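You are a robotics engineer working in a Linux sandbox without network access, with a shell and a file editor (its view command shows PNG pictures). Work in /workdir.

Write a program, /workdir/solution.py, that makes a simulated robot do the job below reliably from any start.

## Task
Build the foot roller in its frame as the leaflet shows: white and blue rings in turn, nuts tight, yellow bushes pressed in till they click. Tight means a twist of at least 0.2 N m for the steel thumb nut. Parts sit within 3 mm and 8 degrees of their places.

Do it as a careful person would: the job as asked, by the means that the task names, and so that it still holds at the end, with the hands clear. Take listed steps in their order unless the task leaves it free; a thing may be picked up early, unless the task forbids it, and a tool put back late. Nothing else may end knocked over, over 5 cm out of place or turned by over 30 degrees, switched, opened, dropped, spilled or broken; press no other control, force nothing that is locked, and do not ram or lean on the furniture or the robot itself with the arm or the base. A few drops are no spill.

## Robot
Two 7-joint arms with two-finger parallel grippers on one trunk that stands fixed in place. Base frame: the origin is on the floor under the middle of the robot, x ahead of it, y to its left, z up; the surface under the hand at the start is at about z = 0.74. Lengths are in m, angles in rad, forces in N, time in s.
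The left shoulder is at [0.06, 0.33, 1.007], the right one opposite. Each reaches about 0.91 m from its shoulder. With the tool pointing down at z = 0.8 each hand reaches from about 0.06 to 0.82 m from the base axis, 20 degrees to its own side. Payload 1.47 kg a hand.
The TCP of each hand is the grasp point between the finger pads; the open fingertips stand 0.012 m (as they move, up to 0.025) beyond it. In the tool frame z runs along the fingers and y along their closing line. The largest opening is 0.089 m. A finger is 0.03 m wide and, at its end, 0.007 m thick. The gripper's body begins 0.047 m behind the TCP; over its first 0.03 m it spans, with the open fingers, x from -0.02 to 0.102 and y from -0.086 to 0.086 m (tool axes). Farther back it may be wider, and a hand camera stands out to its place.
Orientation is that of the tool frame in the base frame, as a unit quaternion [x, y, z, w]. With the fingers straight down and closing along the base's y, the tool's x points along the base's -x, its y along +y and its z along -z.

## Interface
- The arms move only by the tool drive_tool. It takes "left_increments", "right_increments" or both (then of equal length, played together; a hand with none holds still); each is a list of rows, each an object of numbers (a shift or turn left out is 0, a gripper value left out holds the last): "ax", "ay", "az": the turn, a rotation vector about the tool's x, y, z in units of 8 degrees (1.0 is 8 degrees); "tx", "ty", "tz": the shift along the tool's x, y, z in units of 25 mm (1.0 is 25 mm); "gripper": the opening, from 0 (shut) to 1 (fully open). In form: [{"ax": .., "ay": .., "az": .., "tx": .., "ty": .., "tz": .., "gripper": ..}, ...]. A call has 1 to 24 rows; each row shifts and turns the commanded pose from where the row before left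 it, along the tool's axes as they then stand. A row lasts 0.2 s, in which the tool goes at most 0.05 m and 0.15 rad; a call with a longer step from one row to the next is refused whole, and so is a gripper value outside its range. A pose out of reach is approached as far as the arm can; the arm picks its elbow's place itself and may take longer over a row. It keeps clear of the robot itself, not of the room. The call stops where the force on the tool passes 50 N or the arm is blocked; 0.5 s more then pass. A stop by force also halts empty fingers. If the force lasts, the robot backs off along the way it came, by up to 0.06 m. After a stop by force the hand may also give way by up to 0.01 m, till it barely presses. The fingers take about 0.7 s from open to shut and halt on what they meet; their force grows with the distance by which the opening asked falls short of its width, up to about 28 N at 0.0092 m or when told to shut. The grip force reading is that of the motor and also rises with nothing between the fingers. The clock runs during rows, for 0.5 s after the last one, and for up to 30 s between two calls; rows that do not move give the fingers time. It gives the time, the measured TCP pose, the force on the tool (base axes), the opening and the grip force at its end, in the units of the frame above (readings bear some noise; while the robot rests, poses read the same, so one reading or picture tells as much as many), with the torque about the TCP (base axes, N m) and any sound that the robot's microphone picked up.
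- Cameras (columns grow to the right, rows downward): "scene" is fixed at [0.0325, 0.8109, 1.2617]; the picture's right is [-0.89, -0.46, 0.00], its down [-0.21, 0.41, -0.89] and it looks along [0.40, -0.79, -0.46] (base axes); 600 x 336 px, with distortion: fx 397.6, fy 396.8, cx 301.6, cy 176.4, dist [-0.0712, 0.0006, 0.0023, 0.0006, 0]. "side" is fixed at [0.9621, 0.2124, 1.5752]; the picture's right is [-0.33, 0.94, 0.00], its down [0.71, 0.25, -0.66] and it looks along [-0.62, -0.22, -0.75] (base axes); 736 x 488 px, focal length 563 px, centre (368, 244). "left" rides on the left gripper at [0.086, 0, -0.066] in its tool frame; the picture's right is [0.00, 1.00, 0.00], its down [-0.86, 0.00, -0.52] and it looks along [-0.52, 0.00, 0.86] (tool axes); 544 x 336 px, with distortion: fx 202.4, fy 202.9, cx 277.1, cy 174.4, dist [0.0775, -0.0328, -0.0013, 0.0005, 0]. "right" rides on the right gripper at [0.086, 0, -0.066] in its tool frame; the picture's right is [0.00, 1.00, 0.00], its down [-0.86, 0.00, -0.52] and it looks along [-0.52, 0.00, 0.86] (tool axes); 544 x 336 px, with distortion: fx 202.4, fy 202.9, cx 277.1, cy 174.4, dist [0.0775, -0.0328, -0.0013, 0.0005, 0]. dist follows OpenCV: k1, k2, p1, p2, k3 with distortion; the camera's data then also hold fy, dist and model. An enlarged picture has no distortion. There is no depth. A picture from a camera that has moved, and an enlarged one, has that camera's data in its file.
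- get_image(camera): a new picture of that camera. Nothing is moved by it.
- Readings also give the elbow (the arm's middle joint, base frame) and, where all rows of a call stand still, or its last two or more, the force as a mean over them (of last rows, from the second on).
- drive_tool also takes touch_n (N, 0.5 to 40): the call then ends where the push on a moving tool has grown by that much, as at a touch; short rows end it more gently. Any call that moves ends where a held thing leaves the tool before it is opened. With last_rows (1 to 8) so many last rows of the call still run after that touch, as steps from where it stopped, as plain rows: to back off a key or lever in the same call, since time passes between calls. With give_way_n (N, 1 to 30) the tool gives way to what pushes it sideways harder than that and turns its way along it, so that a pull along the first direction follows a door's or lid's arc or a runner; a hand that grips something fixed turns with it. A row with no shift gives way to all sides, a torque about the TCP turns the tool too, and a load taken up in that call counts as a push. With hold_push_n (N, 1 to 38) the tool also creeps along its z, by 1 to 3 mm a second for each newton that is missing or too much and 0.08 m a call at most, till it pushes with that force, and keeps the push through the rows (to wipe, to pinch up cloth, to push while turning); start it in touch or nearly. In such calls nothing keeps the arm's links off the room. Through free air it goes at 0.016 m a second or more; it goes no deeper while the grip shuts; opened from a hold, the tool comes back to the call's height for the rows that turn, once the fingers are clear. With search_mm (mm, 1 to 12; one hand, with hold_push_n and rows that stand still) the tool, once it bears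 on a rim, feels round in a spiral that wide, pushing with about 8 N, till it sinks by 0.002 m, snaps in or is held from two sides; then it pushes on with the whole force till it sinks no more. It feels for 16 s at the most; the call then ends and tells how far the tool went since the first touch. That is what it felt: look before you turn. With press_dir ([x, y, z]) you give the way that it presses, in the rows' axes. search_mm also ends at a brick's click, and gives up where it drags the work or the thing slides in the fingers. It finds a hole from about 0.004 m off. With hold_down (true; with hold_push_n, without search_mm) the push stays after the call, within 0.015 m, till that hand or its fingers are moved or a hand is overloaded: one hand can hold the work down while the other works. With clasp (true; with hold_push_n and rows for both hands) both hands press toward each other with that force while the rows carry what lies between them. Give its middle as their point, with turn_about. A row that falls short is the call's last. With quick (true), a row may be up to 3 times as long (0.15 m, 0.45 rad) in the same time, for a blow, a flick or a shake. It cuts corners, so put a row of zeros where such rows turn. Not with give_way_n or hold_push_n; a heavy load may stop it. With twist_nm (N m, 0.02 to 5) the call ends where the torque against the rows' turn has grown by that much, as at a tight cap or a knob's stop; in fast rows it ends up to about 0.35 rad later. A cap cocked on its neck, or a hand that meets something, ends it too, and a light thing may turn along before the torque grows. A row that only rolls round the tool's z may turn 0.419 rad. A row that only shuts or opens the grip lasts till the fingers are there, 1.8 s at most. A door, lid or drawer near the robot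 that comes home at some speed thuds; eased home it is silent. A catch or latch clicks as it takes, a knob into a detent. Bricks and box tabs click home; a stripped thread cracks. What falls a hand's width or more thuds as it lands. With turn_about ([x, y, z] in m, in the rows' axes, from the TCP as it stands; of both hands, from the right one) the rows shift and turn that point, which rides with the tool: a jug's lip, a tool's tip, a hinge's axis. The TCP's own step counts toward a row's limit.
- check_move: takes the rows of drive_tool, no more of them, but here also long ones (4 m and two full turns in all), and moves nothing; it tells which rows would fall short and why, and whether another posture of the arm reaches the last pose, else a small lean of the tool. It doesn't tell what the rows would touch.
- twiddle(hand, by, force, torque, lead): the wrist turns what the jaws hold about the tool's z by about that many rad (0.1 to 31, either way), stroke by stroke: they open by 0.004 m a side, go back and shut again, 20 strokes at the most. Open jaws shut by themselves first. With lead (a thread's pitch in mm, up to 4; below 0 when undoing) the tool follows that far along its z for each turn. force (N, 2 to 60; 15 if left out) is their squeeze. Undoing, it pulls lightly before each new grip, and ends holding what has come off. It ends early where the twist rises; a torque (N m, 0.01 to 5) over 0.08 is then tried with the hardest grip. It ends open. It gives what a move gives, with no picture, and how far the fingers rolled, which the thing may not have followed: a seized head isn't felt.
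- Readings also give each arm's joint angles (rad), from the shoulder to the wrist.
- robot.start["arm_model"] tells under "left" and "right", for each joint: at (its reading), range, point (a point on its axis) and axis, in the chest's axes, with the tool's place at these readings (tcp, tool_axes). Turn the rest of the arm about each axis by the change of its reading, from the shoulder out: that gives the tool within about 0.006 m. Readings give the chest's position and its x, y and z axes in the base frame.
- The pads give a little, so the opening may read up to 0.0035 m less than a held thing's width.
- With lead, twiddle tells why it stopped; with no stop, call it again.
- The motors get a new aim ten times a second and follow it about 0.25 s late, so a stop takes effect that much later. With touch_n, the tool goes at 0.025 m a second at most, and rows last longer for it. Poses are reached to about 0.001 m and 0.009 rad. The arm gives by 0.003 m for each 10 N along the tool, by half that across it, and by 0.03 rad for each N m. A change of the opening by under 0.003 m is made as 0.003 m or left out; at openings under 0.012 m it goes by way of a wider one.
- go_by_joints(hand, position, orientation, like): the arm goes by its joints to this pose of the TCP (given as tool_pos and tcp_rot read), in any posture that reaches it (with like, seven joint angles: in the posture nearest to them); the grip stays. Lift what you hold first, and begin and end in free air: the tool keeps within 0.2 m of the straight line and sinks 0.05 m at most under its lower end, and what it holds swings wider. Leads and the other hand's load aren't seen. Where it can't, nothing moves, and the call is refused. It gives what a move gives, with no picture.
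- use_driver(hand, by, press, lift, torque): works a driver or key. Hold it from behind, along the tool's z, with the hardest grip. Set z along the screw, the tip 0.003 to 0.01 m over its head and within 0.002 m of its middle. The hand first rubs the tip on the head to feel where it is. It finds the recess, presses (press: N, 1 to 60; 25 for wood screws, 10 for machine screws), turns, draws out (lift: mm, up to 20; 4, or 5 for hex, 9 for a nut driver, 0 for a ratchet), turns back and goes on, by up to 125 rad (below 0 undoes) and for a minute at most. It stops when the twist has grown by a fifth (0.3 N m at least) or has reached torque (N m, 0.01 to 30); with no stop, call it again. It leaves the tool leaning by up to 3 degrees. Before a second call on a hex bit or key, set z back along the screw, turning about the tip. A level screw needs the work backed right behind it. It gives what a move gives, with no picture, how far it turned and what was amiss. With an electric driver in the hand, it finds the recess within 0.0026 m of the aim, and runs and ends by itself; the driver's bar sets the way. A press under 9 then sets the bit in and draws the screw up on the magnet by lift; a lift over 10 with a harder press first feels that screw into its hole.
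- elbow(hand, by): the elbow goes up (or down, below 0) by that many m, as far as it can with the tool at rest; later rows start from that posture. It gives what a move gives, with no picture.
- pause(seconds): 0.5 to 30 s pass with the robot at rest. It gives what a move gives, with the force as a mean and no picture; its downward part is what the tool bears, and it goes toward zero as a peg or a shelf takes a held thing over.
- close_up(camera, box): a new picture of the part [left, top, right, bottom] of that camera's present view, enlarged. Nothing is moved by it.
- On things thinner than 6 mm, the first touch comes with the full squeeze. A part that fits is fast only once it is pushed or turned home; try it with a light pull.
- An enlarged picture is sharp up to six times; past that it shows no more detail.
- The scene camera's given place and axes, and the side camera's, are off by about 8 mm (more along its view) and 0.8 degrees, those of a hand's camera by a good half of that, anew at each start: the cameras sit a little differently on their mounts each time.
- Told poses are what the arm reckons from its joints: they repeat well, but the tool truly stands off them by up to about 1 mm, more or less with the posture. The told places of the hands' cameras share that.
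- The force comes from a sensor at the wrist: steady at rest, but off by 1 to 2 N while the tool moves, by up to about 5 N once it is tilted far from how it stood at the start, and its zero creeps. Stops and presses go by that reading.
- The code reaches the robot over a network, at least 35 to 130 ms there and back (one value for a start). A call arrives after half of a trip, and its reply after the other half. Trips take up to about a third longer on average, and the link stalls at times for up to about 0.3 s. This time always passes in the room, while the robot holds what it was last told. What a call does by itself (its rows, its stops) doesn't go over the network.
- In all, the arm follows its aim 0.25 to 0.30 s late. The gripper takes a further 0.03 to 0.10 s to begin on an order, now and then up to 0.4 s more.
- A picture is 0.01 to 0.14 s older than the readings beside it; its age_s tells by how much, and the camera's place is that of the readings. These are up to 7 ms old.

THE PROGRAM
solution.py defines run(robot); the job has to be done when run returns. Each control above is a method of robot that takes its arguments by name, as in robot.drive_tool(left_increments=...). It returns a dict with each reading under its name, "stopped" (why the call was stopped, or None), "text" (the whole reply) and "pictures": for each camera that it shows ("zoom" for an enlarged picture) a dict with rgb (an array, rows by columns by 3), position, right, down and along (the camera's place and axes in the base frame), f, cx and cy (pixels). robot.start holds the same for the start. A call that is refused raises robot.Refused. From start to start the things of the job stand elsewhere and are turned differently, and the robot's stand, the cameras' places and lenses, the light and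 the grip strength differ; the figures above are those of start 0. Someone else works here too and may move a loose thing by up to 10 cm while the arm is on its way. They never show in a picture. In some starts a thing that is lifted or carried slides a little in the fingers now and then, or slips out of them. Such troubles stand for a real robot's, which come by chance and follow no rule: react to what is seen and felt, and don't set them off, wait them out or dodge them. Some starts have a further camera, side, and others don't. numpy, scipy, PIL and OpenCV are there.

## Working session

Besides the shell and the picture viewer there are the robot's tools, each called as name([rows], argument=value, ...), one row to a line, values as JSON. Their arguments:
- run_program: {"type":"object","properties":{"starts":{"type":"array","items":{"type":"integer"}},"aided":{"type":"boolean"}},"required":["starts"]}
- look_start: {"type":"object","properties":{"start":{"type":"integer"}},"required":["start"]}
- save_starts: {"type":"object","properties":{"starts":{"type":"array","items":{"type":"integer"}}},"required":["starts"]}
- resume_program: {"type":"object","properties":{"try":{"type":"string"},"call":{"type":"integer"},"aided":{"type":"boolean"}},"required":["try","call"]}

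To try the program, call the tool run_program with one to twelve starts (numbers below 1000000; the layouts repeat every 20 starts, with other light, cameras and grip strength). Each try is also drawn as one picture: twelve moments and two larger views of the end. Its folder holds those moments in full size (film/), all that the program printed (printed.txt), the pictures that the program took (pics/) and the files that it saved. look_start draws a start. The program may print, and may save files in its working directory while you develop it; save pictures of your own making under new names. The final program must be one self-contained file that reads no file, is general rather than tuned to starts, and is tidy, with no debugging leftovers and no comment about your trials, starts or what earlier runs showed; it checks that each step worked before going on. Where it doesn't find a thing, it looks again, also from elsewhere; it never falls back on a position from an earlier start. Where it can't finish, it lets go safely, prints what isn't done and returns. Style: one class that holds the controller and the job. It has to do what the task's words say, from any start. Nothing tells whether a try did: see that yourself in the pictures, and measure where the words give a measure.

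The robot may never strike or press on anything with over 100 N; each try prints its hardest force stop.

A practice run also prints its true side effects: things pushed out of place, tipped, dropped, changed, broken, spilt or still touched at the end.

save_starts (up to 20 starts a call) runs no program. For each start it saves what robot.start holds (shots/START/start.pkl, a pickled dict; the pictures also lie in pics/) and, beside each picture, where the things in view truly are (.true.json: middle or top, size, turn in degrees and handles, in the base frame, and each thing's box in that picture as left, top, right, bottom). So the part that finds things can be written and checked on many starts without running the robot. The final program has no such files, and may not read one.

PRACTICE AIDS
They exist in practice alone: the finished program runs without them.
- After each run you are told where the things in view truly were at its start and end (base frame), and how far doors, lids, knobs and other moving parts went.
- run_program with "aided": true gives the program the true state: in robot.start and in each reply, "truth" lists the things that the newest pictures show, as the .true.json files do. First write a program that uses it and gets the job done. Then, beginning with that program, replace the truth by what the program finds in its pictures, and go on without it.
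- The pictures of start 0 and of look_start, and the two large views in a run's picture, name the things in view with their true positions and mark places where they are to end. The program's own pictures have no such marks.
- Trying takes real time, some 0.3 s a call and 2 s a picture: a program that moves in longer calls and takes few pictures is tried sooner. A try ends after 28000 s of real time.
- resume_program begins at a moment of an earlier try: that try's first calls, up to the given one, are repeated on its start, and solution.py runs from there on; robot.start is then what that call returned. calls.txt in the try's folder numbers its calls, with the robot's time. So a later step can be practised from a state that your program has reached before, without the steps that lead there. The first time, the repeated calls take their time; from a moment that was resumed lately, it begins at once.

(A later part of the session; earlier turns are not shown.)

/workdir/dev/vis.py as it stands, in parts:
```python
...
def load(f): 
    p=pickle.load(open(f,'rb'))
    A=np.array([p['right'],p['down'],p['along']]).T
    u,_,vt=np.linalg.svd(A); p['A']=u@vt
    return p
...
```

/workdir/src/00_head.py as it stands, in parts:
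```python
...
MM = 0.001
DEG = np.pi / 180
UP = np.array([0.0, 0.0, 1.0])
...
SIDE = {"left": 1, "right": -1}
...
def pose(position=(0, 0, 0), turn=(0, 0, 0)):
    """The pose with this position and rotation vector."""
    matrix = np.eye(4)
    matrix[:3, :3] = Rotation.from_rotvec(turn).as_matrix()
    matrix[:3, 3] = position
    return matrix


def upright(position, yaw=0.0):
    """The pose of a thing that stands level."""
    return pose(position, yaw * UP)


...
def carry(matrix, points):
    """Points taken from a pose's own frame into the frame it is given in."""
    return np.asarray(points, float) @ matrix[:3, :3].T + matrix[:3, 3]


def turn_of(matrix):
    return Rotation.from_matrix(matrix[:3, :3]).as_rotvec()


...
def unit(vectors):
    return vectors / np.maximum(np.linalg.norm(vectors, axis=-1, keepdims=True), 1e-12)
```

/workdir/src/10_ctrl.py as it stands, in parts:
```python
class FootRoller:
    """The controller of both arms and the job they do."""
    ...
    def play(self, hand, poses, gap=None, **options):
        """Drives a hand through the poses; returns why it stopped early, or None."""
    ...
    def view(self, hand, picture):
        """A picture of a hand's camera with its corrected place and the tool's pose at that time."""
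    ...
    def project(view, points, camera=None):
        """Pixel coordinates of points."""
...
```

```bash
cd /workdir; cat dev/vis.py dev/cal2.py dev/tile.py dev/base.py; cat solution.py | tail -80
```

```text
import numpy as np, cv2, pickle, glob
from scipy.spatial.transform import Rotation as Rot
from scipy.optimize import least_squares
from scipy.ndimage import map_coordinates
def load(f): 
    p=pickle.load(open(f,'rb'))
    A=np.array([p['right'],p['down'],p['along']]).T
    u,_,vt=np.linalg.svd(A); p['A']=u@vt
    return p
def campose(p,d):
    return p['position']+p['A']@d[3:6], p['A']@Rot.from_rotvec(d[:3]).as_matrix()
OFF=0.0
def proj(p,P,d,off=None):
    C,A=campose(p,d); q=(np.asarray(P)-C)@A
    x=q[...,:2]/q[...,2:]
    if p.get('dist') is not None:
        k1,k2,p1,p2,k3=p['dist']; r2=(x**2).sum(-1); a,b=x[...,0],x[...,1]; rad=1+k1*r2+k2*r2**2+k3*r2**3
        x=np.stack([a*rad+2*p1*a*b+p2*(r2+2*a*a), b*rad+p1*(r2+2*b*b)+2*p2*a*b],-1)
    return x*[p['f'],p.get('fy',p['f'])]+[p['cx'],p['cy']]-(OFF if off is None else off)
def ray(p,uv,d):
    C,A=campose(p,d); uv=np.asarray(uv,float)+OFF
    x=(uv-[p['cx'],p['cy']])/[p['f'],p.get('fy',p['f'])]
    return C,np.concatenate([x,np.ones(x.shape[:-1]+(1,))],-1)@A.T
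def onplane(p,uv,z,d):
    C,r=ray(p,uv,d); return C+r*((z-C[2])/r[...,2])[...,None]
def label_corners(p):
    g=p['rgb'].astype(np.float32).mean(2)
    m=(cv2.GaussianBlur(g,(0,0),1)>135).astype(np.uint8)
    best=None
    for c in cv2.findContours(m,cv2.RETR_EXTERNAL,cv2.CHAIN_APPROX_NONE)[0]:
        a=cv2.contourArea(c)
        if a<1000: continue
        q=cv2.approxPolyDP(c,0.02*cv2.arcLength(c,True),True)
        if len(q)==4 and abs(cv2.contourArea(q)/a-1)<0.07:
            dd=np.linalg.norm(q.reshape(4,2).mean(0)-[272,166])
            if best is None or dd<best[0]: best=(dd,q.reshape(4,2).astype(float))
    if best is None: return None
    q=best[1]
    for it in range(2):
        lines=[]
        for i in range(4):
            a,b=q[i],q[(i+1)%4]; t=(b-a)/np.linalg.norm(b-a); n=np.array([t[1],-t[0]])
            if n@(a-q.mean(0))<0: n=-n
            s=np.linspace(0.1,0.9,40)[:,None]*(b-a)+a; o=np.linspace(-4,4,33)
            S=s[:,None]+o[None,:,None]*n
            v=map_coordinates(g,[S[...,1],S[...,0]],order=1)
            gr=np.clip(-np.diff(v,axis=1),0,None)**2; off=(gr*(o[1:]+o[:-1])/2).sum(1)/gr.sum(1)
            e=s+off[:,None]*n; l=cv2.fitLine(e.astype('f4'),cv2.DIST_HUBER,0,0.001,0.001).ravel()
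            lines.append(np.cross([l[2],l[3],1],[l[2]+l[0],l[3]+l[1],1]))
        q=np.array([(lambda h:h[:2]/h[2])(np.cross(lines[i-1],lines[i])) for i in range(4)])
    return q
import sys; sys.path.insert(0,'dev')
from vis import *
import vis
# pixel convention: same pose, different zoom
for off in (0,0.5,1):
    vis.OFF=off
    out=[]
    for n in ('a1','a2'):
        p=load(f'runs/003_start0/{n}.pkl'); q=label_corners(p); out.append(onplane(p,q,0.754,np.zeros(6)).mean(0)[:2]*1000); 
    print(off,out[0]-out[1])
vis.OFF=0.5
ps=[load(f) for f in sorted(glob.glob('runs/004_start0/cal*.pkl'))]
obs=[]
for i,p in enumerate(ps):
    q=label_corners(p)
    W=onplane(p,q,0.752,np.zeros(6)); c=W.mean(0)
    sg=np.sign(W[:,:2]-c[:2]); obs.append((i,p,q,sg))
def res(x,obs):
    d=x[:6]; out=[]
    for i,p,q,sg in obs:
        P=np.c_[(sg*x[10:12]/2)@Rot.from_euler('z',x[9]).as_matrix()[:2,:2].T+x[6:8],np.full(4,x[8])]
        out.append((proj(p,P,d)-q)*np.linalg.norm(P[0]-p['position'])/p['f']*1000)
    return np.concatenate(out).ravel()
x0=np.r_[np.zeros(6),0.388,-0.05,0.752,0,0.01,0.026]
r=least_squares(res,x0,args=(obs,),x_scale='jac'); np.set_printoptions(suppress=True); print((r.x*1000).round(2), np.sqrt(np.mean(r.fun**2)))
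np.save('dev/d0right.npy',r.x[:6])
import sys,cv2,numpy as np
# usage: tile.py out cols [r] files...
out=sys.argv[1]; cols=int(sys.argv[2]); fs=sys.argv[3:]
rot=False
if fs[0]=='r': rot=True; fs=fs[1:]
ims=[]
for f in fs:
    im=cv2.imread(f)
    if rot: im=im[::-1,::-1].copy()
    s=min(544/im.shape[1],336/im.shape[0]); im=cv2.resize(im,None,fx=s,fy=s,interpolation=cv2.INTER_AREA) if abs(s-1)>1e-3 else im
    c=np.zeros((336,544,3),np.uint8); c[:im.shape[0],:im.shape[1]]=im[:336,:544]
    cv2.putText(c,f.split('/')[-1][:-4],(4,16),0,0.55,(0,255,255),1); ims.append(c)
while len(ims)%cols: ims.append(np.zeros_like(ims[0]))
cv2.imwrite(out,np.vstack([np.hstack(ims[i:i+cols]) for i in range(0,len(ims),cols)]))
import numpy as np, cv2, json, pickle
from scipy.spatial.transform import Rotation as Rot
DOWN=np.array([[-1.,0,0],[0,1,0],[0,0,-1]])
def Rz(a): return Rot.from_euler('z',a).as_matrix()
def Ry(a): return Rot.from_euler('y',a).as_matrix()
def Rx(a): return Rot.from_euler('x',a).as_matrix()
class B:
    def __init__(s,robot):
        s.r=robot; s.last=robot.start; s.n=0
    def pose(s,h):
        return np.array(s.last[h+'_tool_pos']), Rot.from_quat(s.last[h+'_tcp_rot']).as_matrix()
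    def rows(s,h,p,R,step=0.04,ang=0.14,grip=None):
        p0,R0=s.pose(h)
        rv=Rot.from_matrix(R0.T@R).as_rotvec(); d=np.array(p)-p0
        n=max(1,int(np.ceil(np.linalg.norm(d)/step)),int(np.ceil(np.linalg.norm(rv)/ang)))
        out=[];Rc=R0
        for i in range(n):
            t=Rc.T@d/n/0.025; a=rv/n/np.radians(8)
            row=dict(tx=t[0],ty=t[1],tz=t[2],ax=a[0],ay=a[1],az=a[2])
            if grip is not None: row['gripper']=grip
            out.append({k:float(v) for k,v in row.items()}); Rc=Rc@Rot.from_rotvec(rv/n).as_matrix()
        return out
    def drive(s,h,rows,**k):
        for i in range(0,len(rows),24):
            s.last=s.r.drive_tool(**{h+'_increments':rows[i:i+24]},**k)
            if s.last['stopped']: print('stopped',s.last['stopped']); break
        return s.last
    def go(s,h,p,R,**k):
        r=s.drive(h,s.rows(h,p,R,**k)); print('go',h,np.round(p,4),'->',r[h+'_tool_pos'],'t',r['time'], list(r['pictures']))
    def zoom(s,c,box,name):
        r=s.r.close_up(camera=c,box=list(box)); p=r['pictures']['zoom']
        cv2.imwrite(name+'.png',p['rgb'][:,:,::-1]); pickle.dump(p,open(name+'.pkl','wb'))
        print(name,p['rgb'].shape,{k:v for k,v in p.items() if k!='rgb'}, r.get('time'))
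        return p
    def img(s,c,name):
        r=s.r.get_image(camera=c); p=r['pictures'][c]
        cv2.imwrite(name+'.png',p['rgb'][:,:,::-1]); pickle.dump(p,open(name+'.pkl','wb'))
        return p
    def look(s,c,P,size,name):
        """zoom at world point P covering about size m vertically"""
        p,R=s.pose(c)
        C=p+R@np.array([0.086,0,-0.066]); A=R@np.array([[0,1,0],[-0.8566,0,-0.516],[-0.516,0,0.8566]]).T
        q=A.T@(np.array(P)-C); k=s.r.start['pictures'][c]
        uv=cv2.projectPoints(q[None],np.zeros(3),np.zeros(3),np.array([[k['f'],0,k['cx']],[0,k['fy'],k['cy']],[0,0,1]]),k['dist'])[0].ravel()
        h=max(56,size*k['f']/q[2])/2; w=h*544/333
        u=np.clip(uv[0],w,544-w); v=np.clip(uv[1],h,336-h)
        r=s.r.close_up(camera=c,box=[int(u-w),int(v-h),int(u+w),int(v+h)]); p=r['pictures']['zoom']
        cv2.imwrite(name+'.png',p['rgb'][:,:,::-1]); pickle.dump(p,open(name+'.pkl','wb'))
        return p
    def rd(s,tag,h='right'):
        l=s.last
        print(tag,l['time'],l[h+'_tool_pos'],l[h+'_tcp_rot'],'F',l[h+'_ft_force'],'M',l[h+'_moment'],'g',l[h+'_finger_gap'],l[h+'_gripper_force'],l['stopped'],[x for x in l['text'].split('\n') if not x.startswith(('left_','right_','chest','time','right j','left j'))])
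    def pause(s,t=0.5): s.last=s.r.pause(seconds=t)
    def mv(s,h,p,R,n=1,**k):
        s.drive(h,s.rows(h,p,R,**k))
        for i in range(n):
            s.pause(); s.drive(h,s.rows(h,p,R))
    def grip(s,h,gap): s.drive(h,[dict(gripper=float(np.clip(gap/0.089,0,1)))])
    def down(s,h,d,touch,step=0.004,**k):
        n=int(np.ceil(abs(d)/step)); return s.drive(h,[dict(tz=d/n/0.025)]*n,touch_n=touch,**k)
            if self.state["stopped"]:
                return self.state["stopped"]
        return None

    def move(self, hand, *targets, gap=None, speed=0.2, rest=1):
        """Moves through free air and rests there for some rows."""
        stopped = self.play(hand, self.path(hand, targets, speed) + [targets[-1]] * rest, gap)
        if stopped or np.linalg.norm(self.tool(hand)[:3, 3] - targets[-1][:3, 3]) > 8 * MM:
            raise RuntimeError(f"the {hand} arm did not arrive: {stopped or 'out of reach'}")

    # ------------------------------------------------------------------ the cameras

    @staticmethod
    def told_camera(picture):
        axes = np.array([picture["right"], picture["down"], picture["along"]]).T
        return pose(picture["position"], Rotation.from_matrix(axes).as_rotvec())

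    def view(self, hand, picture):
        """A picture of a hand's camera with its corrected place and the tool's pose at that time."""
        told = self.told_camera(picture)
        return SimpleNamespace(
            hand=hand, rgb=picture.get("rgb"), told=told, camera=told @ self.mount_error[hand],
            tool=told @ np.linalg.inv(self.mount[hand]), dist=picture.get("dist"),
            focal=np.array([picture["f"], picture.get("fy", picture["f"])]),
            centre=np.array([picture["cx"], picture["cy"]]) - 0.5)

    @staticmethod
    def project(view, points, camera=None):
        """Pixel coordinates of points."""
        camera = view.camera if camera is None else camera
        local = (np.asarray(points) - camera[:3, 3]) @ camera[:3, :3]
        flat = local[..., :2] / np.maximum(local[..., 2:], 1e-3)
        if view.dist is not None:
            k1, k2, p1, p2, k3 = view.dist
            x, y = flat[..., 0], flat[..., 1]
            r2 = np.minimum(x * x + y * y, 2.7)
            radial = 1 + r2 * (k1 + r2 * (k2 + r2 * k3))
            flat = np.stack([x * radial + 2 * p1 * x * y + p2 * (r2 + 2 * x * x),
                             y * radial + 2 * p2 * x * y + p1 * (r2 + 2 * y * y)], -1)
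        return flat * view.focal + view.centre

    def wide(self, hand):
        return self.view(hand, self.robot.get_image(camera=hand)["pictures"][hand])

    def zoom(self, hand, point, span):
        """An enlarged picture that is centred on a point and about a span high there."""
        lens = self.view(hand, self.lens[hand])
        camera = self.tool(hand) @ self.mount[hand] @ self.mount_error[hand]
        size = np.array(lens.rgb.shape[1::-1])
        depth = (point - camera[:3, 3]) @ camera[:3, 2]
        half = size / 2 * np.clip(span * lens.focal[1] / depth / size[1], 1 / 6, 0.9)
        middle = np.clip(self.project(lens, point, camera), half, size - half)
        box = np.round(np.concatenate([middle - half, middle + half])).astype(int).tolist()
        return self.view(hand, self.robot.close_up(camera=hand, box=box)["pictures"]["zoom"])

def run(robot):
    import pickle
    s=FootRoller(robot); out={}
    T=robot.start['truth']; T=T['things'] if isinstance(T,dict) else T
    sh=np.mean([t['centre'] for t in T if t['name']=='hexagon shaft'],0); J=np.array([sh[0]+0.13,sh[1],0.754]); L=J-[0.019,0,0]
    out['J']=J; out['truth']=T
    s.move('left',hand_pose([0.35,0.5,1.05],1.5))
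    for h in ('right','left'):
        sd=SIDE[h]
        s.move(h,hand_pose([0.45,sd*0.1,1.05],np.pi,0.45)); out[h+'first']=s.wide(h)
        for k,(dx,dy,z,yaw,lean) in enumerate([(0,0,0.93,np.pi,0),(-0.07,0.1,0.95,np.pi,0),(0.04,-0.08,0.95,np.pi,0),(-0.05,0,1.03,np.pi,0),(-0.02,0,0.935,np.pi,0.4),(-0.02,0,0.95,2.1,-0.3),(0,0,0.93,1.05,0),(0,0,0.93,0.0,0)]):
            if k==7: yaw=s.bearing(h,pose(J))*sd+0.5
            s.move(h,hand_pose([J[0]+dx,J[1]+sd*dy,z],sd*yaw,lean),rest=3); out[f'{h}cal{k}']=s.zoom(h,L+[0.012,0,0],0.055)
            print(h,k,s.state['time'],s.state[h+'_joint angles'],round(s.wrist_angle(h,s.tool(h)),2))
        for k,dy in enumerate((0.1,0.38)):
            s.move(h,hand_pose([J[0]-0.02,J[1]+sd*dy,1.05],np.pi,0.45)); out[f'{h}sur{k}']=s.wide(h)
        seen=set()
        for t in T:
            c=np.array(t['centre'])
            if (c[1]-J[1])*sd>0 and t['name'] not in seen and c[0]<J[0]+0.15:
                seen.add(t['name'])
                s.move(h,hand_pose([c[0],c[1],0.94],np.pi),rest=2); out[f"{h}w {t['name']}"]=s.wide(h)
                v=s.zoom(h,c,0.2 if t['name']=='side plate' else 0.07); v.truth=t; out[f"{h}z {t['name']}"]=v
        s.move(h,hand_pose([0.35,sd*0.5,1.05],sd*2.0))
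    pickle.dump(out,open('data.pkl','wb'))
```

```bash
cd /workdir; cat > dev/dumpdata.py <<'E'
import pickle,cv2,numpy as np,sys,os
os.makedirs('dev/o',exist_ok=True)
for st in (3,9,13):
    d=pickle.load(open(f'runs/007_start{st}/data.pkl','rb'))
    for k,v in d.items():
        if hasattr(v,'rgb'): cv2.imwrite(f"dev/o/{st}_{k.replace(' ','_')}.png",v.rgb[:,:,::-1])
    print(st,d['J'],list(d))
E
python3 dev/dumpdata.py; python3 dev/tile.py dev/t1.png 3 r dev/o/{3,9,13}_rightfirst.png dev/o/{3,9,13}_rightsur0.png dev/o/{3,9,13}_rightsur1.png dev/o/{3,9,13}_leftsur1.png
```

```text
3 [0.505 0.1   0.754] ['J', 'truth', 'rightfirst', 'rightcal0', 'rightcal1', 'rightcal2', 'rightcal3', 'rightcal4', 'rightcal5', 'rightcal6', 'rightcal7', 'rightsur0', 'rightsur1', 'rightw ribbed ring', 'rightz ribbed ring', 'rightw hexagon shaft', 'rightz hexagon shaft', 'rightw flanged bush', 'rightz flanged bush', 'rightw steel thumb nut', 'rightz steel thumb nut', 'leftfirst', 'leftcal0', 'leftcal1', 'leftcal2', 'leftcal3', 'leftcal4', 'leftcal5', 'leftcal6', 'leftcal7', 'leftsur0', 'leftsur1', 'leftw hexagon shaft', 'leftz hexagon shaft', 'leftw knobbed ring', 'leftz knobbed ring', 'leftw ribbed ring', 'leftz ribbed ring', 'leftw side plate', 'leftz side plate']
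9 [ 0.455 -0.1    0.754] ['J', 'truth', 'rightfirst', 'rightcal0', 'rightcal1', 'rightcal2', 'rightcal3', 'rightcal4', 'rightcal5', 'rightcal6', 'rightcal7', 'rightsur0', 'rightsur1', 'rightw ribbed ring', 'rightz ribbed ring', 'rightw knobbed ring', 'rightz knobbed ring', 'rightw hexagon shaft', 'rightz hexagon shaft', 'rightw flanged bush', 'rightz flanged bush', 'rightw steel thumb nut', 'rightz steel thumb nut', 'leftfirst', 'leftcal0', 'leftcal1', 'leftcal2', 'leftcal3', 'leftcal4', 'leftcal5', 'leftcal6', 'leftcal7', 'leftsur0', 'leftsur1', 'leftw hexagon shaft', 'leftz hexagon shaft', 'leftw knobbed ring', 'leftz knobbed ring', 'leftw side plate', 'leftz side plate']
13 [0.555 0.    0.754] ['J', 'truth', 'rightfirst', 'rightcal0', 'rightcal1', 'rightcal2', 'rightcal3', 'rightcal4', 'rightcal5', 'rightcal6', 'rightcal7', 'rightsur0', 'rightsur1', 'rightw ribbed ring', 'rightz ribbed ring', 'rightw hexagon shaft', 'rightz hexagon shaft', 'rightw flanged bush', 'rightz flanged bush', 'rightw steel thumb nut', 'rightz steel thumb nut', 'leftfirst', 'leftcal0', 'leftcal1', 'leftcal2', 'leftcal3', 'leftcal4', 'leftcal5', 'leftcal6', 'leftcal7', 'leftsur0', 'leftsur1', 'leftw hexagon shaft', 'leftz hexagon shaft', 'leftw knobbed ring', 'leftz knobbed ring', 'leftw side plate', 'leftz side plate']
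```

View /workdir/dev/t1.png

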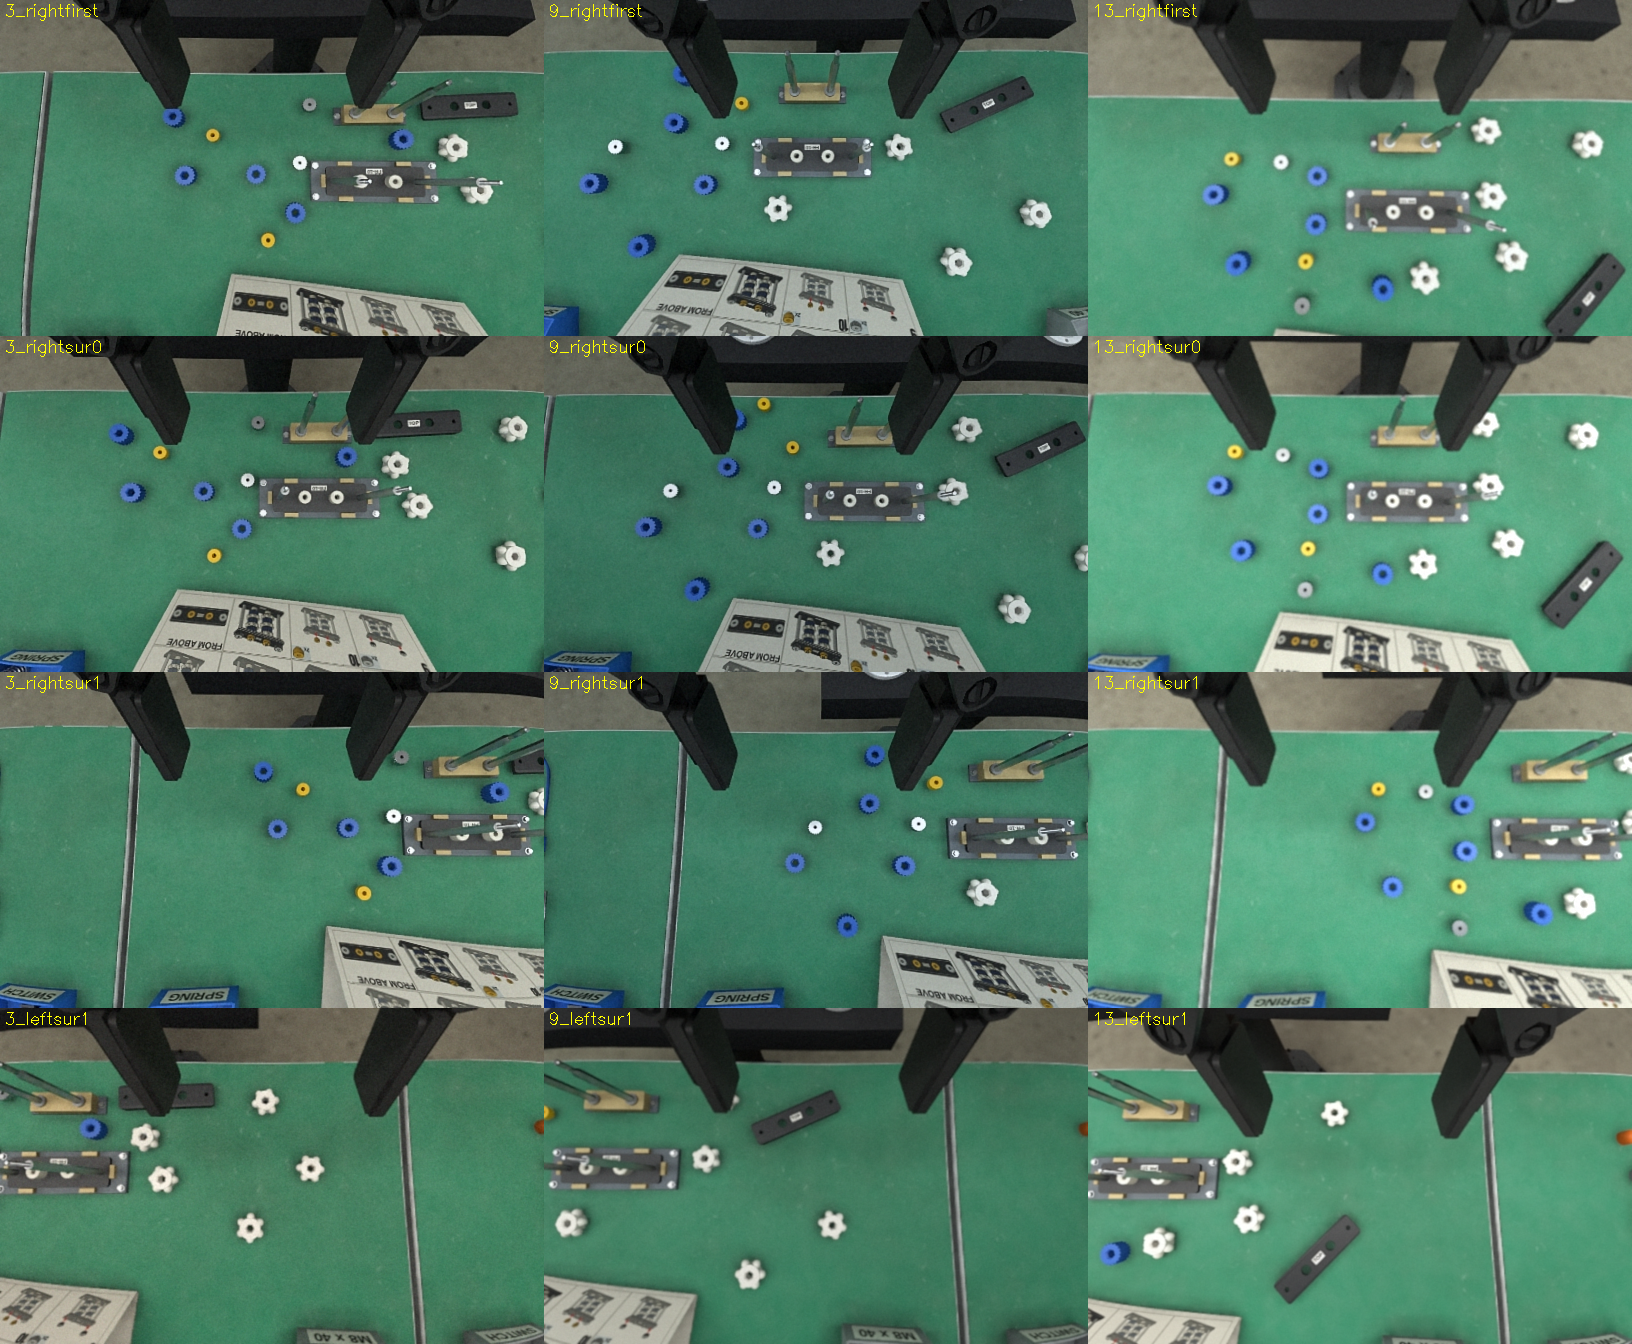

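```bash
cd /workdir; python3 dev/tile.py dev/t1.png 3 r dev/o/3_rightcal{0..7}.png dev/o/13_leftcal{0,1,5,7}.png;  python3 dev/tile.py dev/t2.png 3 r dev/o/{3,9,13}_rightz_ribbed_ring.png dev/o/{3,9,13}_rightz_steel_thumb_nut.png dev/o/{3,9,13}_leftz_knobbed_ring.png dev/o/{3,9,13}_rightz_flanged_bush.png
```

```text
(no output)
```

View /workdir/dev/t1.png

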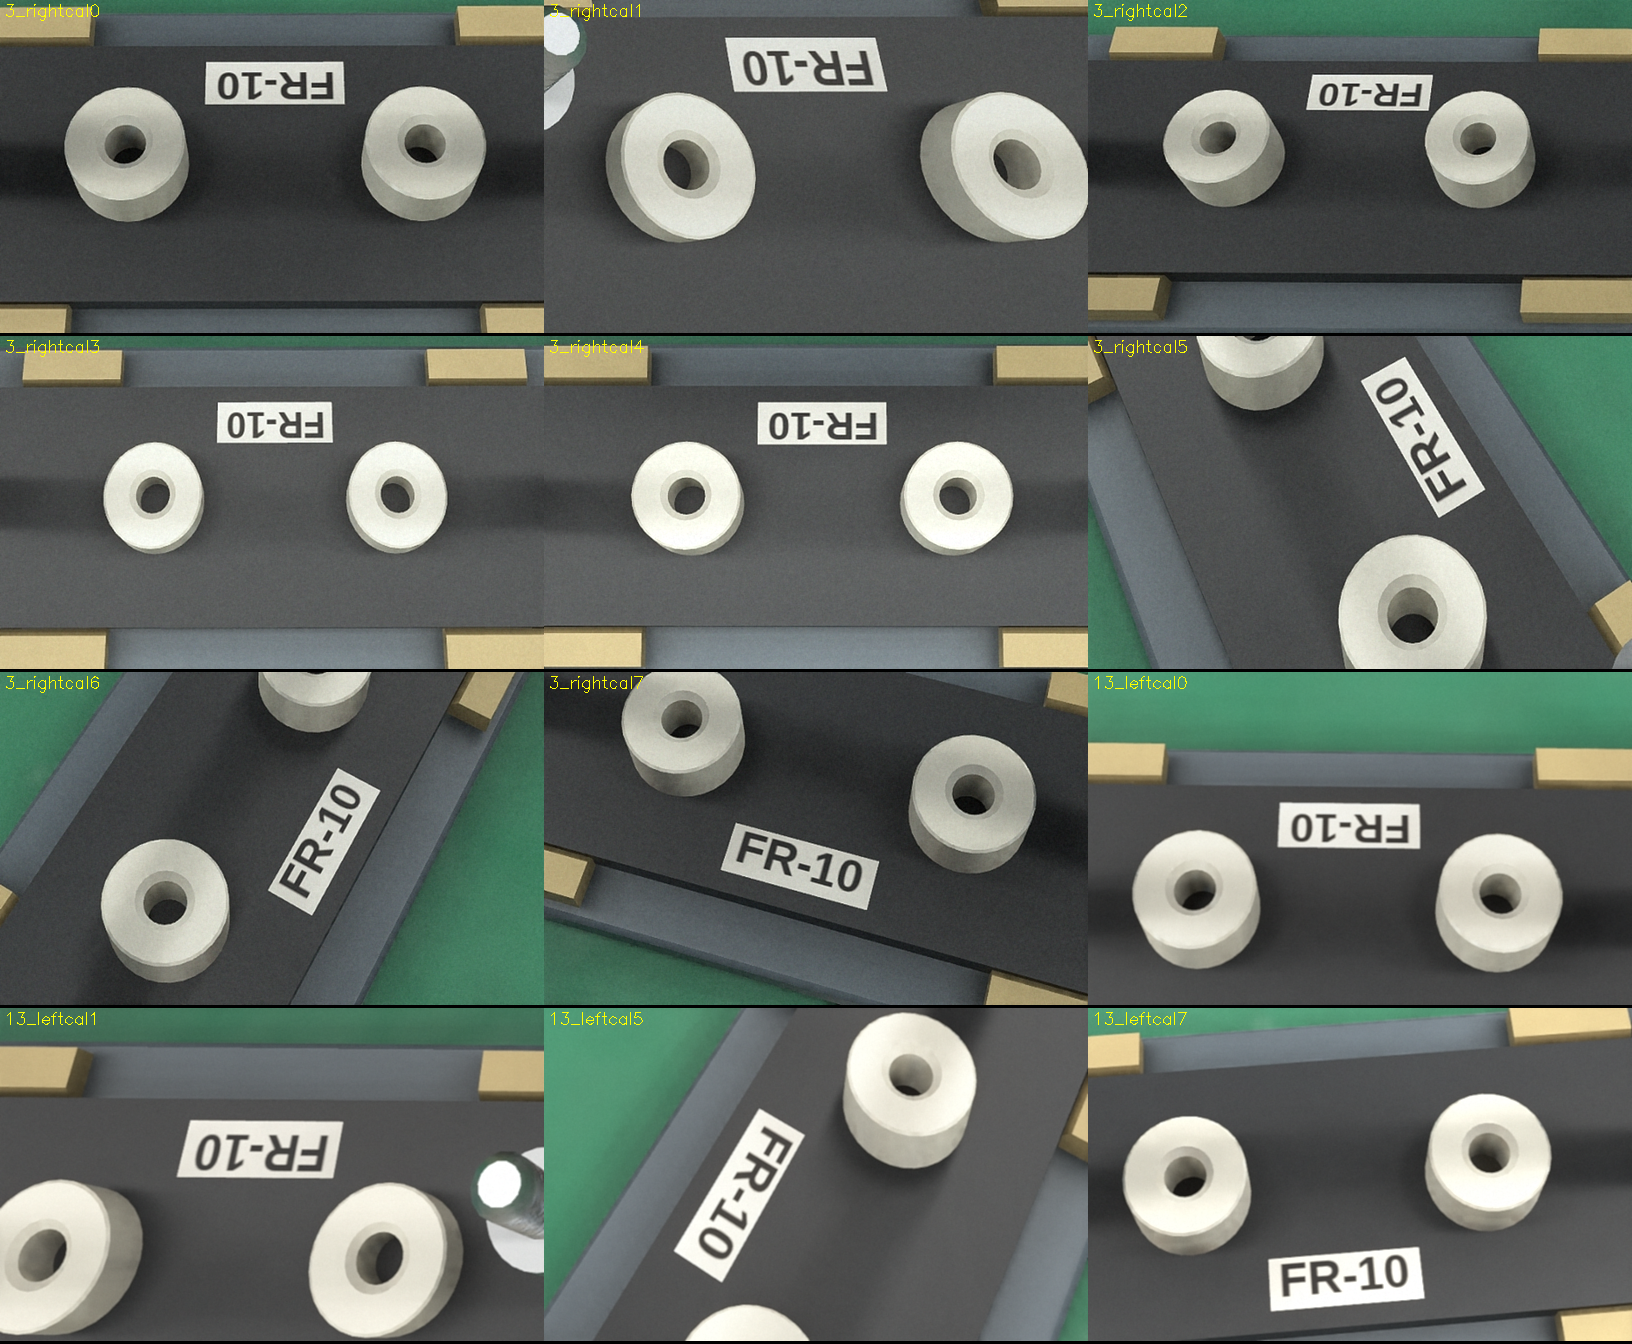

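View /workdir/dev/t2.png

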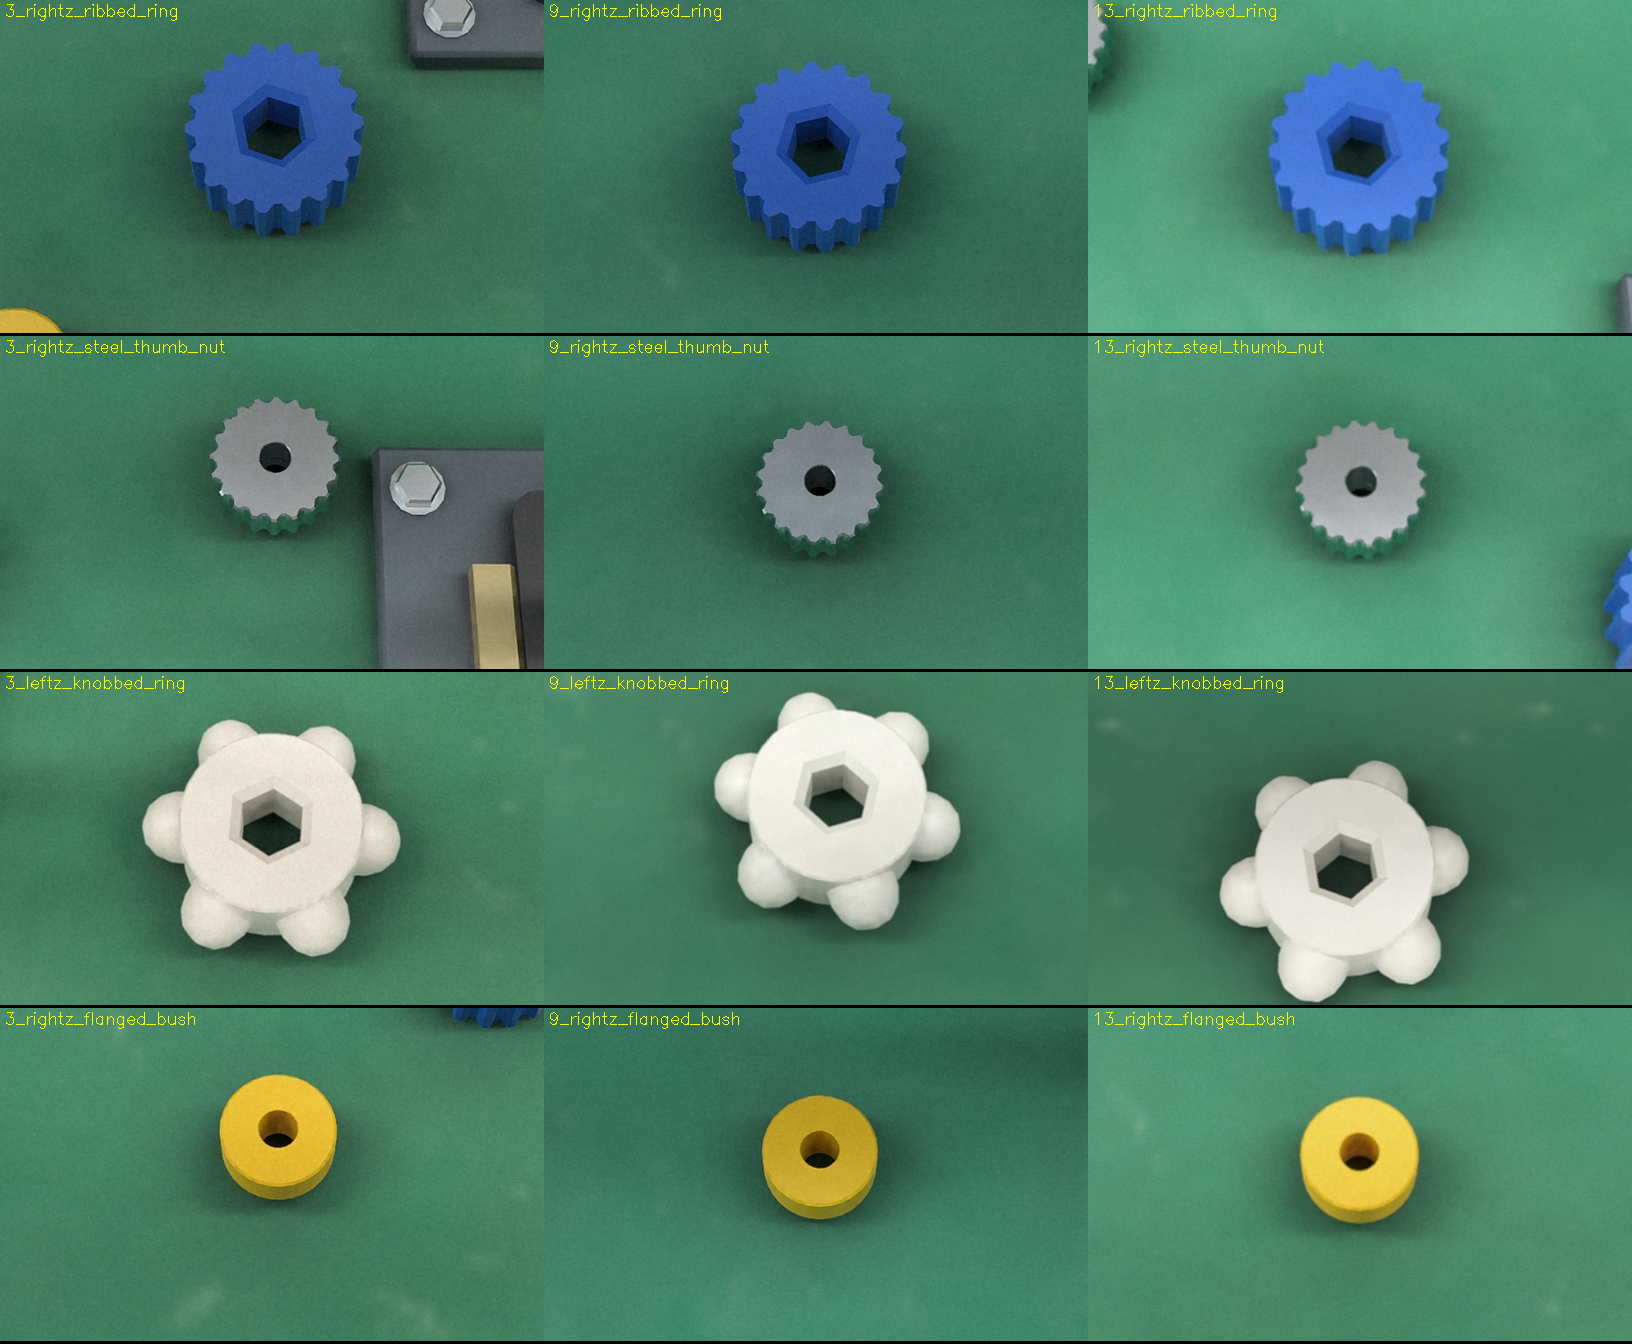

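```bash
cd /workdir; cat > src/05_shapes.py <<'E'
# ---------------------------------------------------------------------- the shapes of the parts
# An outline is a function of the eye's place that gives edge points with their directions, one row
# of six numbers each, all in the part's own frame. Its origin is the middle of the part's top face.

def polygon(radii, angles, centre=(0, 0)):
    return np.stack([radii * np.cos(angles), radii * np.sin(angles)], -1) + centre


def circle(radius, centre=(0, 0), corners=36):
    return polygon(radius, np.arange(corners) * 2 * np.pi / corners, centre)


def rectangle(half_x, half_y, centre=(0, 0)):
    return np.array([[1, 1], [-1, 1], [-1, -1], [1, -1]]) * (half_x, half_y) + centre


def ribbed(root, tip, count):
    angles = (np.arange(count)[:, None] + (-0.35, -0.135, 0.135, 0.35)) * 2 * np.pi / count
    return polygon(np.tile((root, tip, tip, root), count), angles.ravel())


def rim(eye, corners, z, face=(1, 0), pieces=1):
    """The seen part of a level edge that borders a face which looks (upward, outward) by so much."""
    sides = np.roll(corners, -1, 0) - corners
    flat = (corners[:, None] + sides[:, None] * ((np.arange(pieces) + 0.5) / pieces)[:, None]).reshape(-1, 2)
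    points = np.column_stack([flat, np.full(len(flat), z)])
    along = np.column_stack([unit(sides).repeat(pieces, 0), np.zeros(len(flat))])
    normals = unit(face[0] * UP + face[1] * np.cross(along, UP))
    return np.hstack([points, along])[np.sum(normals * unit(eye - points), 1) > 0.1]


def flanks(eye, radius, low, high, centre=(0, 0), pieces=4):
    """The two sides of an upright cylinder as they stand out against the background."""
    toward = eye[:2] - centre
    angles = np.arctan2(toward[1], toward[0]) + np.array([-1, 1]) * np.arccos(radius / np.hypot(*toward).clip(radius))
    return np.array([[*spot, z, 0, 0, 1] for spot in polygon(radius, angles, centre)
                     for z in np.linspace(low, high, pieces + 2)[1:-1]])


def hexagon_hole(eye):
    return np.vstack([rim(eye, circle(HEX_OUT, corners=6), 0, pieces=5),
                      rim(eye, circle(HEX_IN, corners=6), -HEX_DEEP, (HEX_OUT - HEX_IN, -HEX_DEEP / 0.866), pieces=8)])


def blue_outline(eye):
    return np.vstack([hexagon_hole(eye), rim(eye, ribbed(BLUE_ROOT, BLUE_TIP, 18), 0)])


def white_outline(eye):
    edges = [hexagon_hole(eye), rim(eye, circle(WHITE_R), 0)]
    for spot in polygon(KNOB_AT, (30 + 60 * np.arange(6)) * DEG):
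        middle = np.array([*spot, -9 * MM])
        sight = unit(eye - middle)
        across = unit(np.cross(sight, UP + 1e-6))
        spokes = circle(1, corners=18) @ np.array([across, np.cross(sight, across)])
        points = middle + KNOB_R * spokes
        level_with_top = points - sight * points[:, 2:] / max(sight[2], 0.05)
        seen = np.minimum(np.hypot(*points[:, :2].T), np.hypot(*level_with_top[:, :2].T)) > 19 * MM
        edges.append(np.hstack([points, np.cross(sight, spokes)])[seen])
    return np.vstack(edges)


def nut_outline(eye):
    return np.vstack([rim(eye, ribbed(NUT_ROOT, NUT_TIP, 20), 0), rim(eye, circle(NUT_HOLE), 0)])


def yellow_outline(eye):
    return np.vstack([rim(eye, circle(YEL_R), -YEL_CH), rim(eye, circle(YEL_HOLE, corners=24), 0),
                      rim(eye, circle(YEL_R), -YEL_H, (0, 1)), flanks(eye, YEL_R, -YEL_H, 0)])


def frame_outline(eye):
    edges = [rim(eye, rectangle(LAB_X, LAB_Y, (-LAB_AT, 0)), 0, pieces=12)]
    for centre in ((0, -SHAFT_Y), (0, SHAFT_Y)):
        edges += [rim(eye, circle(WB_R, centre), 0, (0, 1)), rim(eye, circle(WB_R, centre), WB_H, (0, -1)),
                  flanks(eye, WB_R, 0, WB_H, centre), rim(eye, circle(WB_BORE, centre, 24), WB_BZ, (1, -1))]
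    return np.vstack(edges)


E
cat > src/04_dims.py <<'E'
SHAFT_Y = 30 * MM
HEX_OUT, HEX_IN, HEX_DEEP = 9.3 * MM, 7.3 * MM, 2 * MM
BLUE_ROOT, BLUE_TIP = 17 * MM, 19 * MM
WHITE_R, KNOB_AT, KNOB_R = 18 * MM, 19.7 * MM, 7.2 * MM
NUT_ROOT, NUT_TIP, NUT_HOLE = 12.7 * MM, 14 * MM, 3.5 * MM
YEL_R, YEL_CH, YEL_HOLE, YEL_H = 12.5 * MM, 0.3 * MM, 4.3 * MM, 10 * MM
LAB_X, LAB_Y, LAB_AT = 5 * MM, 15 * MM, 19 * MM
WB_R, WB_H, WB_BORE, WB_BZ = 12 * MM, 13.5 * MM, 4.2 * MM, 12.5 * MM


E
cat > src/20_fit.py <<'E'

    # ------------------------------------------------------------------ fitting outlines to pictures

    def trace(self, view, outline, place):
        """An outline's points in the part's frame, their pixels and their normals in the picture."""
        edges = outline(carry(np.linalg.inv(place), view.camera[:3, 3]))
        pixels = self.project(view, carry(place, edges[:, :3]))
        ahead = self.project(view, carry(place, edges[:, :3] + 0.1 * MM * edges[:, 3:]))
        return edges[:, :3], pixels, unit(ahead - pixels) @ [[0, 1], [-1, 0]]

    @staticmethod
    def scale(view, place):
        """Pixels for each metre at a place."""
        return view.focal[0] / max((place[:3, 3] - view.camera[:3, 3]) @ view.camera[:3, 2], 0.02)

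    @staticmethod
    def slopes(view, blur):
        """The change of colour across the picture along its columns and rows, in units of its grain."""
        smooth = cv2.GaussianBlur(np.sqrt(view.rgb.astype(np.float32) + 10), (0, 0), blur)
        slopes = np.stack(np.gradient(smooth, axis=(1, 0)), -1)
        return slopes / (np.median(np.sqrt(np.sum(slopes ** 2, (2, 3)))) + 0.02 / blur)

    def search(self, view, outline, guess, slack, step):
        """The pose on a grid round a guess at which the outline lies best on the picture's edges."""
        slopes = self.slopes(view, max(0.8, 0.35 * step * self.scale(view, guess)))
        across = np.linalg.norm(slopes @ polygon(1, np.arange(8) * np.pi / 8).T.astype(np.float32), axis=2)
        across = np.maximum(across - np.roll(across, 4, 2), 0)
        merit = np.pad(across / (across + 4), ((1, 1), (1, 1), (0, 0)))
        radius = np.linalg.norm(self.trace(view, outline, guess)[0], axis=1).mean()
        ticks = [np.linspace(-s, s, 2 * int(s / size + 0.5) + 1) * (s >= size / 2)
                 for s, size in zip(slack, [step] * 3 + [step / radius] * 3)]
        shifts, turns = (np.stack(np.meshgrid(*three), -1).reshape(-1, 3) for three in (ticks[:3], ticks[3:]))
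        best = (-1, guess)
        for turn in turns:
            place = guess @ pose(turn=turn)
            points, _, normals = self.trace(view, outline, place)
            bins = np.round(np.arctan2(normals[:, 1], normals[:, 0]) * 8 / np.pi).astype(int) % 8
            pixels = self.project(view, carry(place, points) + (shifts @ guess[:3, :3].T)[:, None])
            cells = np.clip(np.round(pixels).astype(int) + 1, 0, np.array(merit.shape[1::-1]) - 1)
            scores = merit[cells[..., 1], cells[..., 0], bins].mean(1)
            if scores.max() > best[0]:
                best = (scores.max(), guess @ pose(shifts[scores.argmax()], turn))
        return best[1]

    def match(self, view, slopes, outline, place, reach):
        """The picture's edges within reach of an outline, and the share of the outline that lies on one."""
        points, pixels, normals = self.trace(view, outline, place)
        scale, size = self.scale(view, place), np.array(slopes.shape[1::-1])
        inside = np.all((pixels > 2) & (pixels < size - 3), 1)
        if inside.sum() < 0.3 * len(points):
            return SimpleNamespace(view=view, points=points[:0], normals=normals[:0], levels=np.zeros(0), share=0.0)
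        points, pixels, normals = points[inside], pixels[inside], normals[inside]
        offsets = np.linspace(-1, 1, 25) * max(reach * scale, 2.0)
        spots = (pixels[:, None] + offsets[:, None] * normals[:, None]).astype(np.float32)
        samples = np.stack([cv2.remap(np.ascontiguousarray(slopes[..., axis]), spots, None, cv2.INTER_CUBIC)
                            for axis in (0, 1)], -1)
        across, along = (np.linalg.norm(np.einsum("nkca,na->nkc", samples, way), axis=2)
                         for way in (normals, normals @ [[0, 1], [-1, 0]]))
        before, here, after = across[:, :-2], across[:, 1:-1], across[:, 2:]
        peaks = (here >= before) & (here > after) & (here > 2.0) & (here > 1.3 * along[:, 1:-1])
        merit = peaks * np.sqrt(here) * np.exp(-(offsets[1:-1] / offsets[-1]) ** 2)
        found = np.flatnonzero(merit.max(1) > 0)
        at = (found, merit.argmax(1)[found])
        vertex = (after[at] - before[at]) / (2 * (2 * here[at] - before[at] - after[at]))
        offset = offsets[at[1] + 1] + vertex * (offsets[1] - offsets[0])
        return SimpleNamespace(view=view, points=points[found], normals=normals[found],
                               levels=np.sum(pixels[found] * normals[found], 1) + offset,
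                               share=np.sum(np.abs(offset) < max(0.25 * MM * scale, 0.7)) / len(points))

    def misfit(self, matches, place, camera=None):
        """How far the matched edges lie from the outline, in millimetres."""
        pixels = self.project(matches.view, carry(place, matches.points), camera)
        return (np.sum(pixels * matches.normals, 1) - matches.levels) / (self.scale(matches.view, place) * MM)

    def fit(self, view, outline, guess, slack, play=0.0, step=0.8 * MM):
        """Finds a part in a picture; gives its pose and the share of its outline that is seen there.

        The part is sought within slack of the guess, in shifts along and turns about its own axes.
        The fine fit may also use the further play.
        """
        place = self.search(view, outline, guess, slack, step)
        spread = np.maximum(slack, play) + np.zeros(6)
        free, slopes = spread > 0, self.slopes(view, 1.0)
        start = np.linalg.inv(guess) @ place
        values = np.concatenate([start[:3, 3], turn_of(start)])[free] / spread[free]

        def placed(values):
            change = np.zeros(6)
            change[free] = values * spread[free]
            return guess @ pose(change[:3], change[3:])

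        for reach in (1.5 * step, 0.8 * MM, 0.5 * MM, 0.4 * MM):
            matches = self.match(view, slopes, outline, placed(values), reach)
            values = least_squares(lambda v: np.concatenate([self.misfit(matches, placed(v)), 0.1 * v]), values,
                                   loss="soft_l1", f_scale=0.2 * reach / MM, max_nfev=8).x
        matches = self.match(view, slopes, outline, placed(values), 0.4 * MM)
        return SimpleNamespace(pose=placed(values), share=matches.share, matches=matches)
E
cat > dev/off.py <<'E'
import sys,glob,types,pickle,numpy as np,cv2,time
src=''.join(open(f).read() for f in sorted(glob.glob('/workdir/src/*.py')))
S=types.ModuleType('S'); exec(compile(src,'solution_cat','exec'),S.__dict__)
globals().update({k:v for k,v in S.__dict__.items() if not k.startswith('__')})
F=S.FootRoller.__new__(S.FootRoller)
np.set_printoptions(suppress=True,linewidth=170,precision=3)
def draw(view,outline,place,name=None,k=2,text=''):
    im=cv2.resize(view.rgb[:,:,::-1],None,fx=k,fy=k,interpolation=cv2.INTER_CUBIC)
    _,px,n=F.trace(view,outline,place)
    for p in px: cv2.circle(im,tuple(np.round((p+0.5)*k-0.5).astype(int).tolist()),k,(0,0,255),-1)
    cv2.putText(im,text,(4,im.shape[0]-10),0,0.5*k,(255,255,255),k)
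    if name: cv2.imwrite(name,im)
    return im
def sheet(ims,cols,name,w=544):
    ims=[cv2.resize(i,(w,w*333//544),interpolation=cv2.INTER_AREA) for i in ims]
    while len(ims)%cols: ims.append(np.zeros_like(ims[0]))
    cv2.imwrite(name,np.vstack([np.hstack(ims[i:i+cols]) for i in range(0,len(ims),cols)]))
def six(m): return np.r_[m[:3,3]*1000,S.turn_of(m)/S.DEG]
E
cat > dev/t_cal.py <<'E'
from off import *
ims=[]; sets=[]
for st in (3,9,13):
    d=pickle.load(open(f'runs/007_start{st}/data.pkl','rb'))
    for h in SIDE:
        t=time.time(); M=[]
        for k in range(8):
            v=d[f'{h}cal{k}']
            f=F.fit(v,frame_outline,upright(d['J']),[12*MM,12*MM,0,0,0,0],[0,0,6*MM,.03,.03,.03],step=1.2*MM)
            M.append(f.matches)
            if h=='right' and k in(0,1,5): ims.append(draw(v,frame_outline,f.pose,text=f'{f.share:.2f}'))
        def res(x): 
            return np.concatenate([F.misfit(m,upright(d['J']+x[6:9],x[9]),m.view.told@pose(x[:3],x[3:6])) for m in M])
        r=least_squares(res,np.zeros(10),loss='soft_l1',f_scale=0.15,x_scale=1e-3)
        print(st,h,r.x*1000,'med',np.median(abs(r.fun)).round(3),np.array([m.share for m in M]).round(2),round(time.time()-t,1))
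        sets.append((st,h,r.x))
pickle.dump(sets,open('dev/cals.pkl','wb'))
sheet(ims,3,'dev/t1.png')
E
PYTHONPATH=dev python3 dev/t_cal.py
```

```text
Traceback (most recent call last):
  File "/workdir/dev/t_cal.py", line 1, in <module>
    from off import *
  File "/workdir/dev/off.py", line 1, in <module>
    import sys,glob,types,pickle,numpy as np,cv2,time
ModuleNotFoundError: No module named 'cv2'
```

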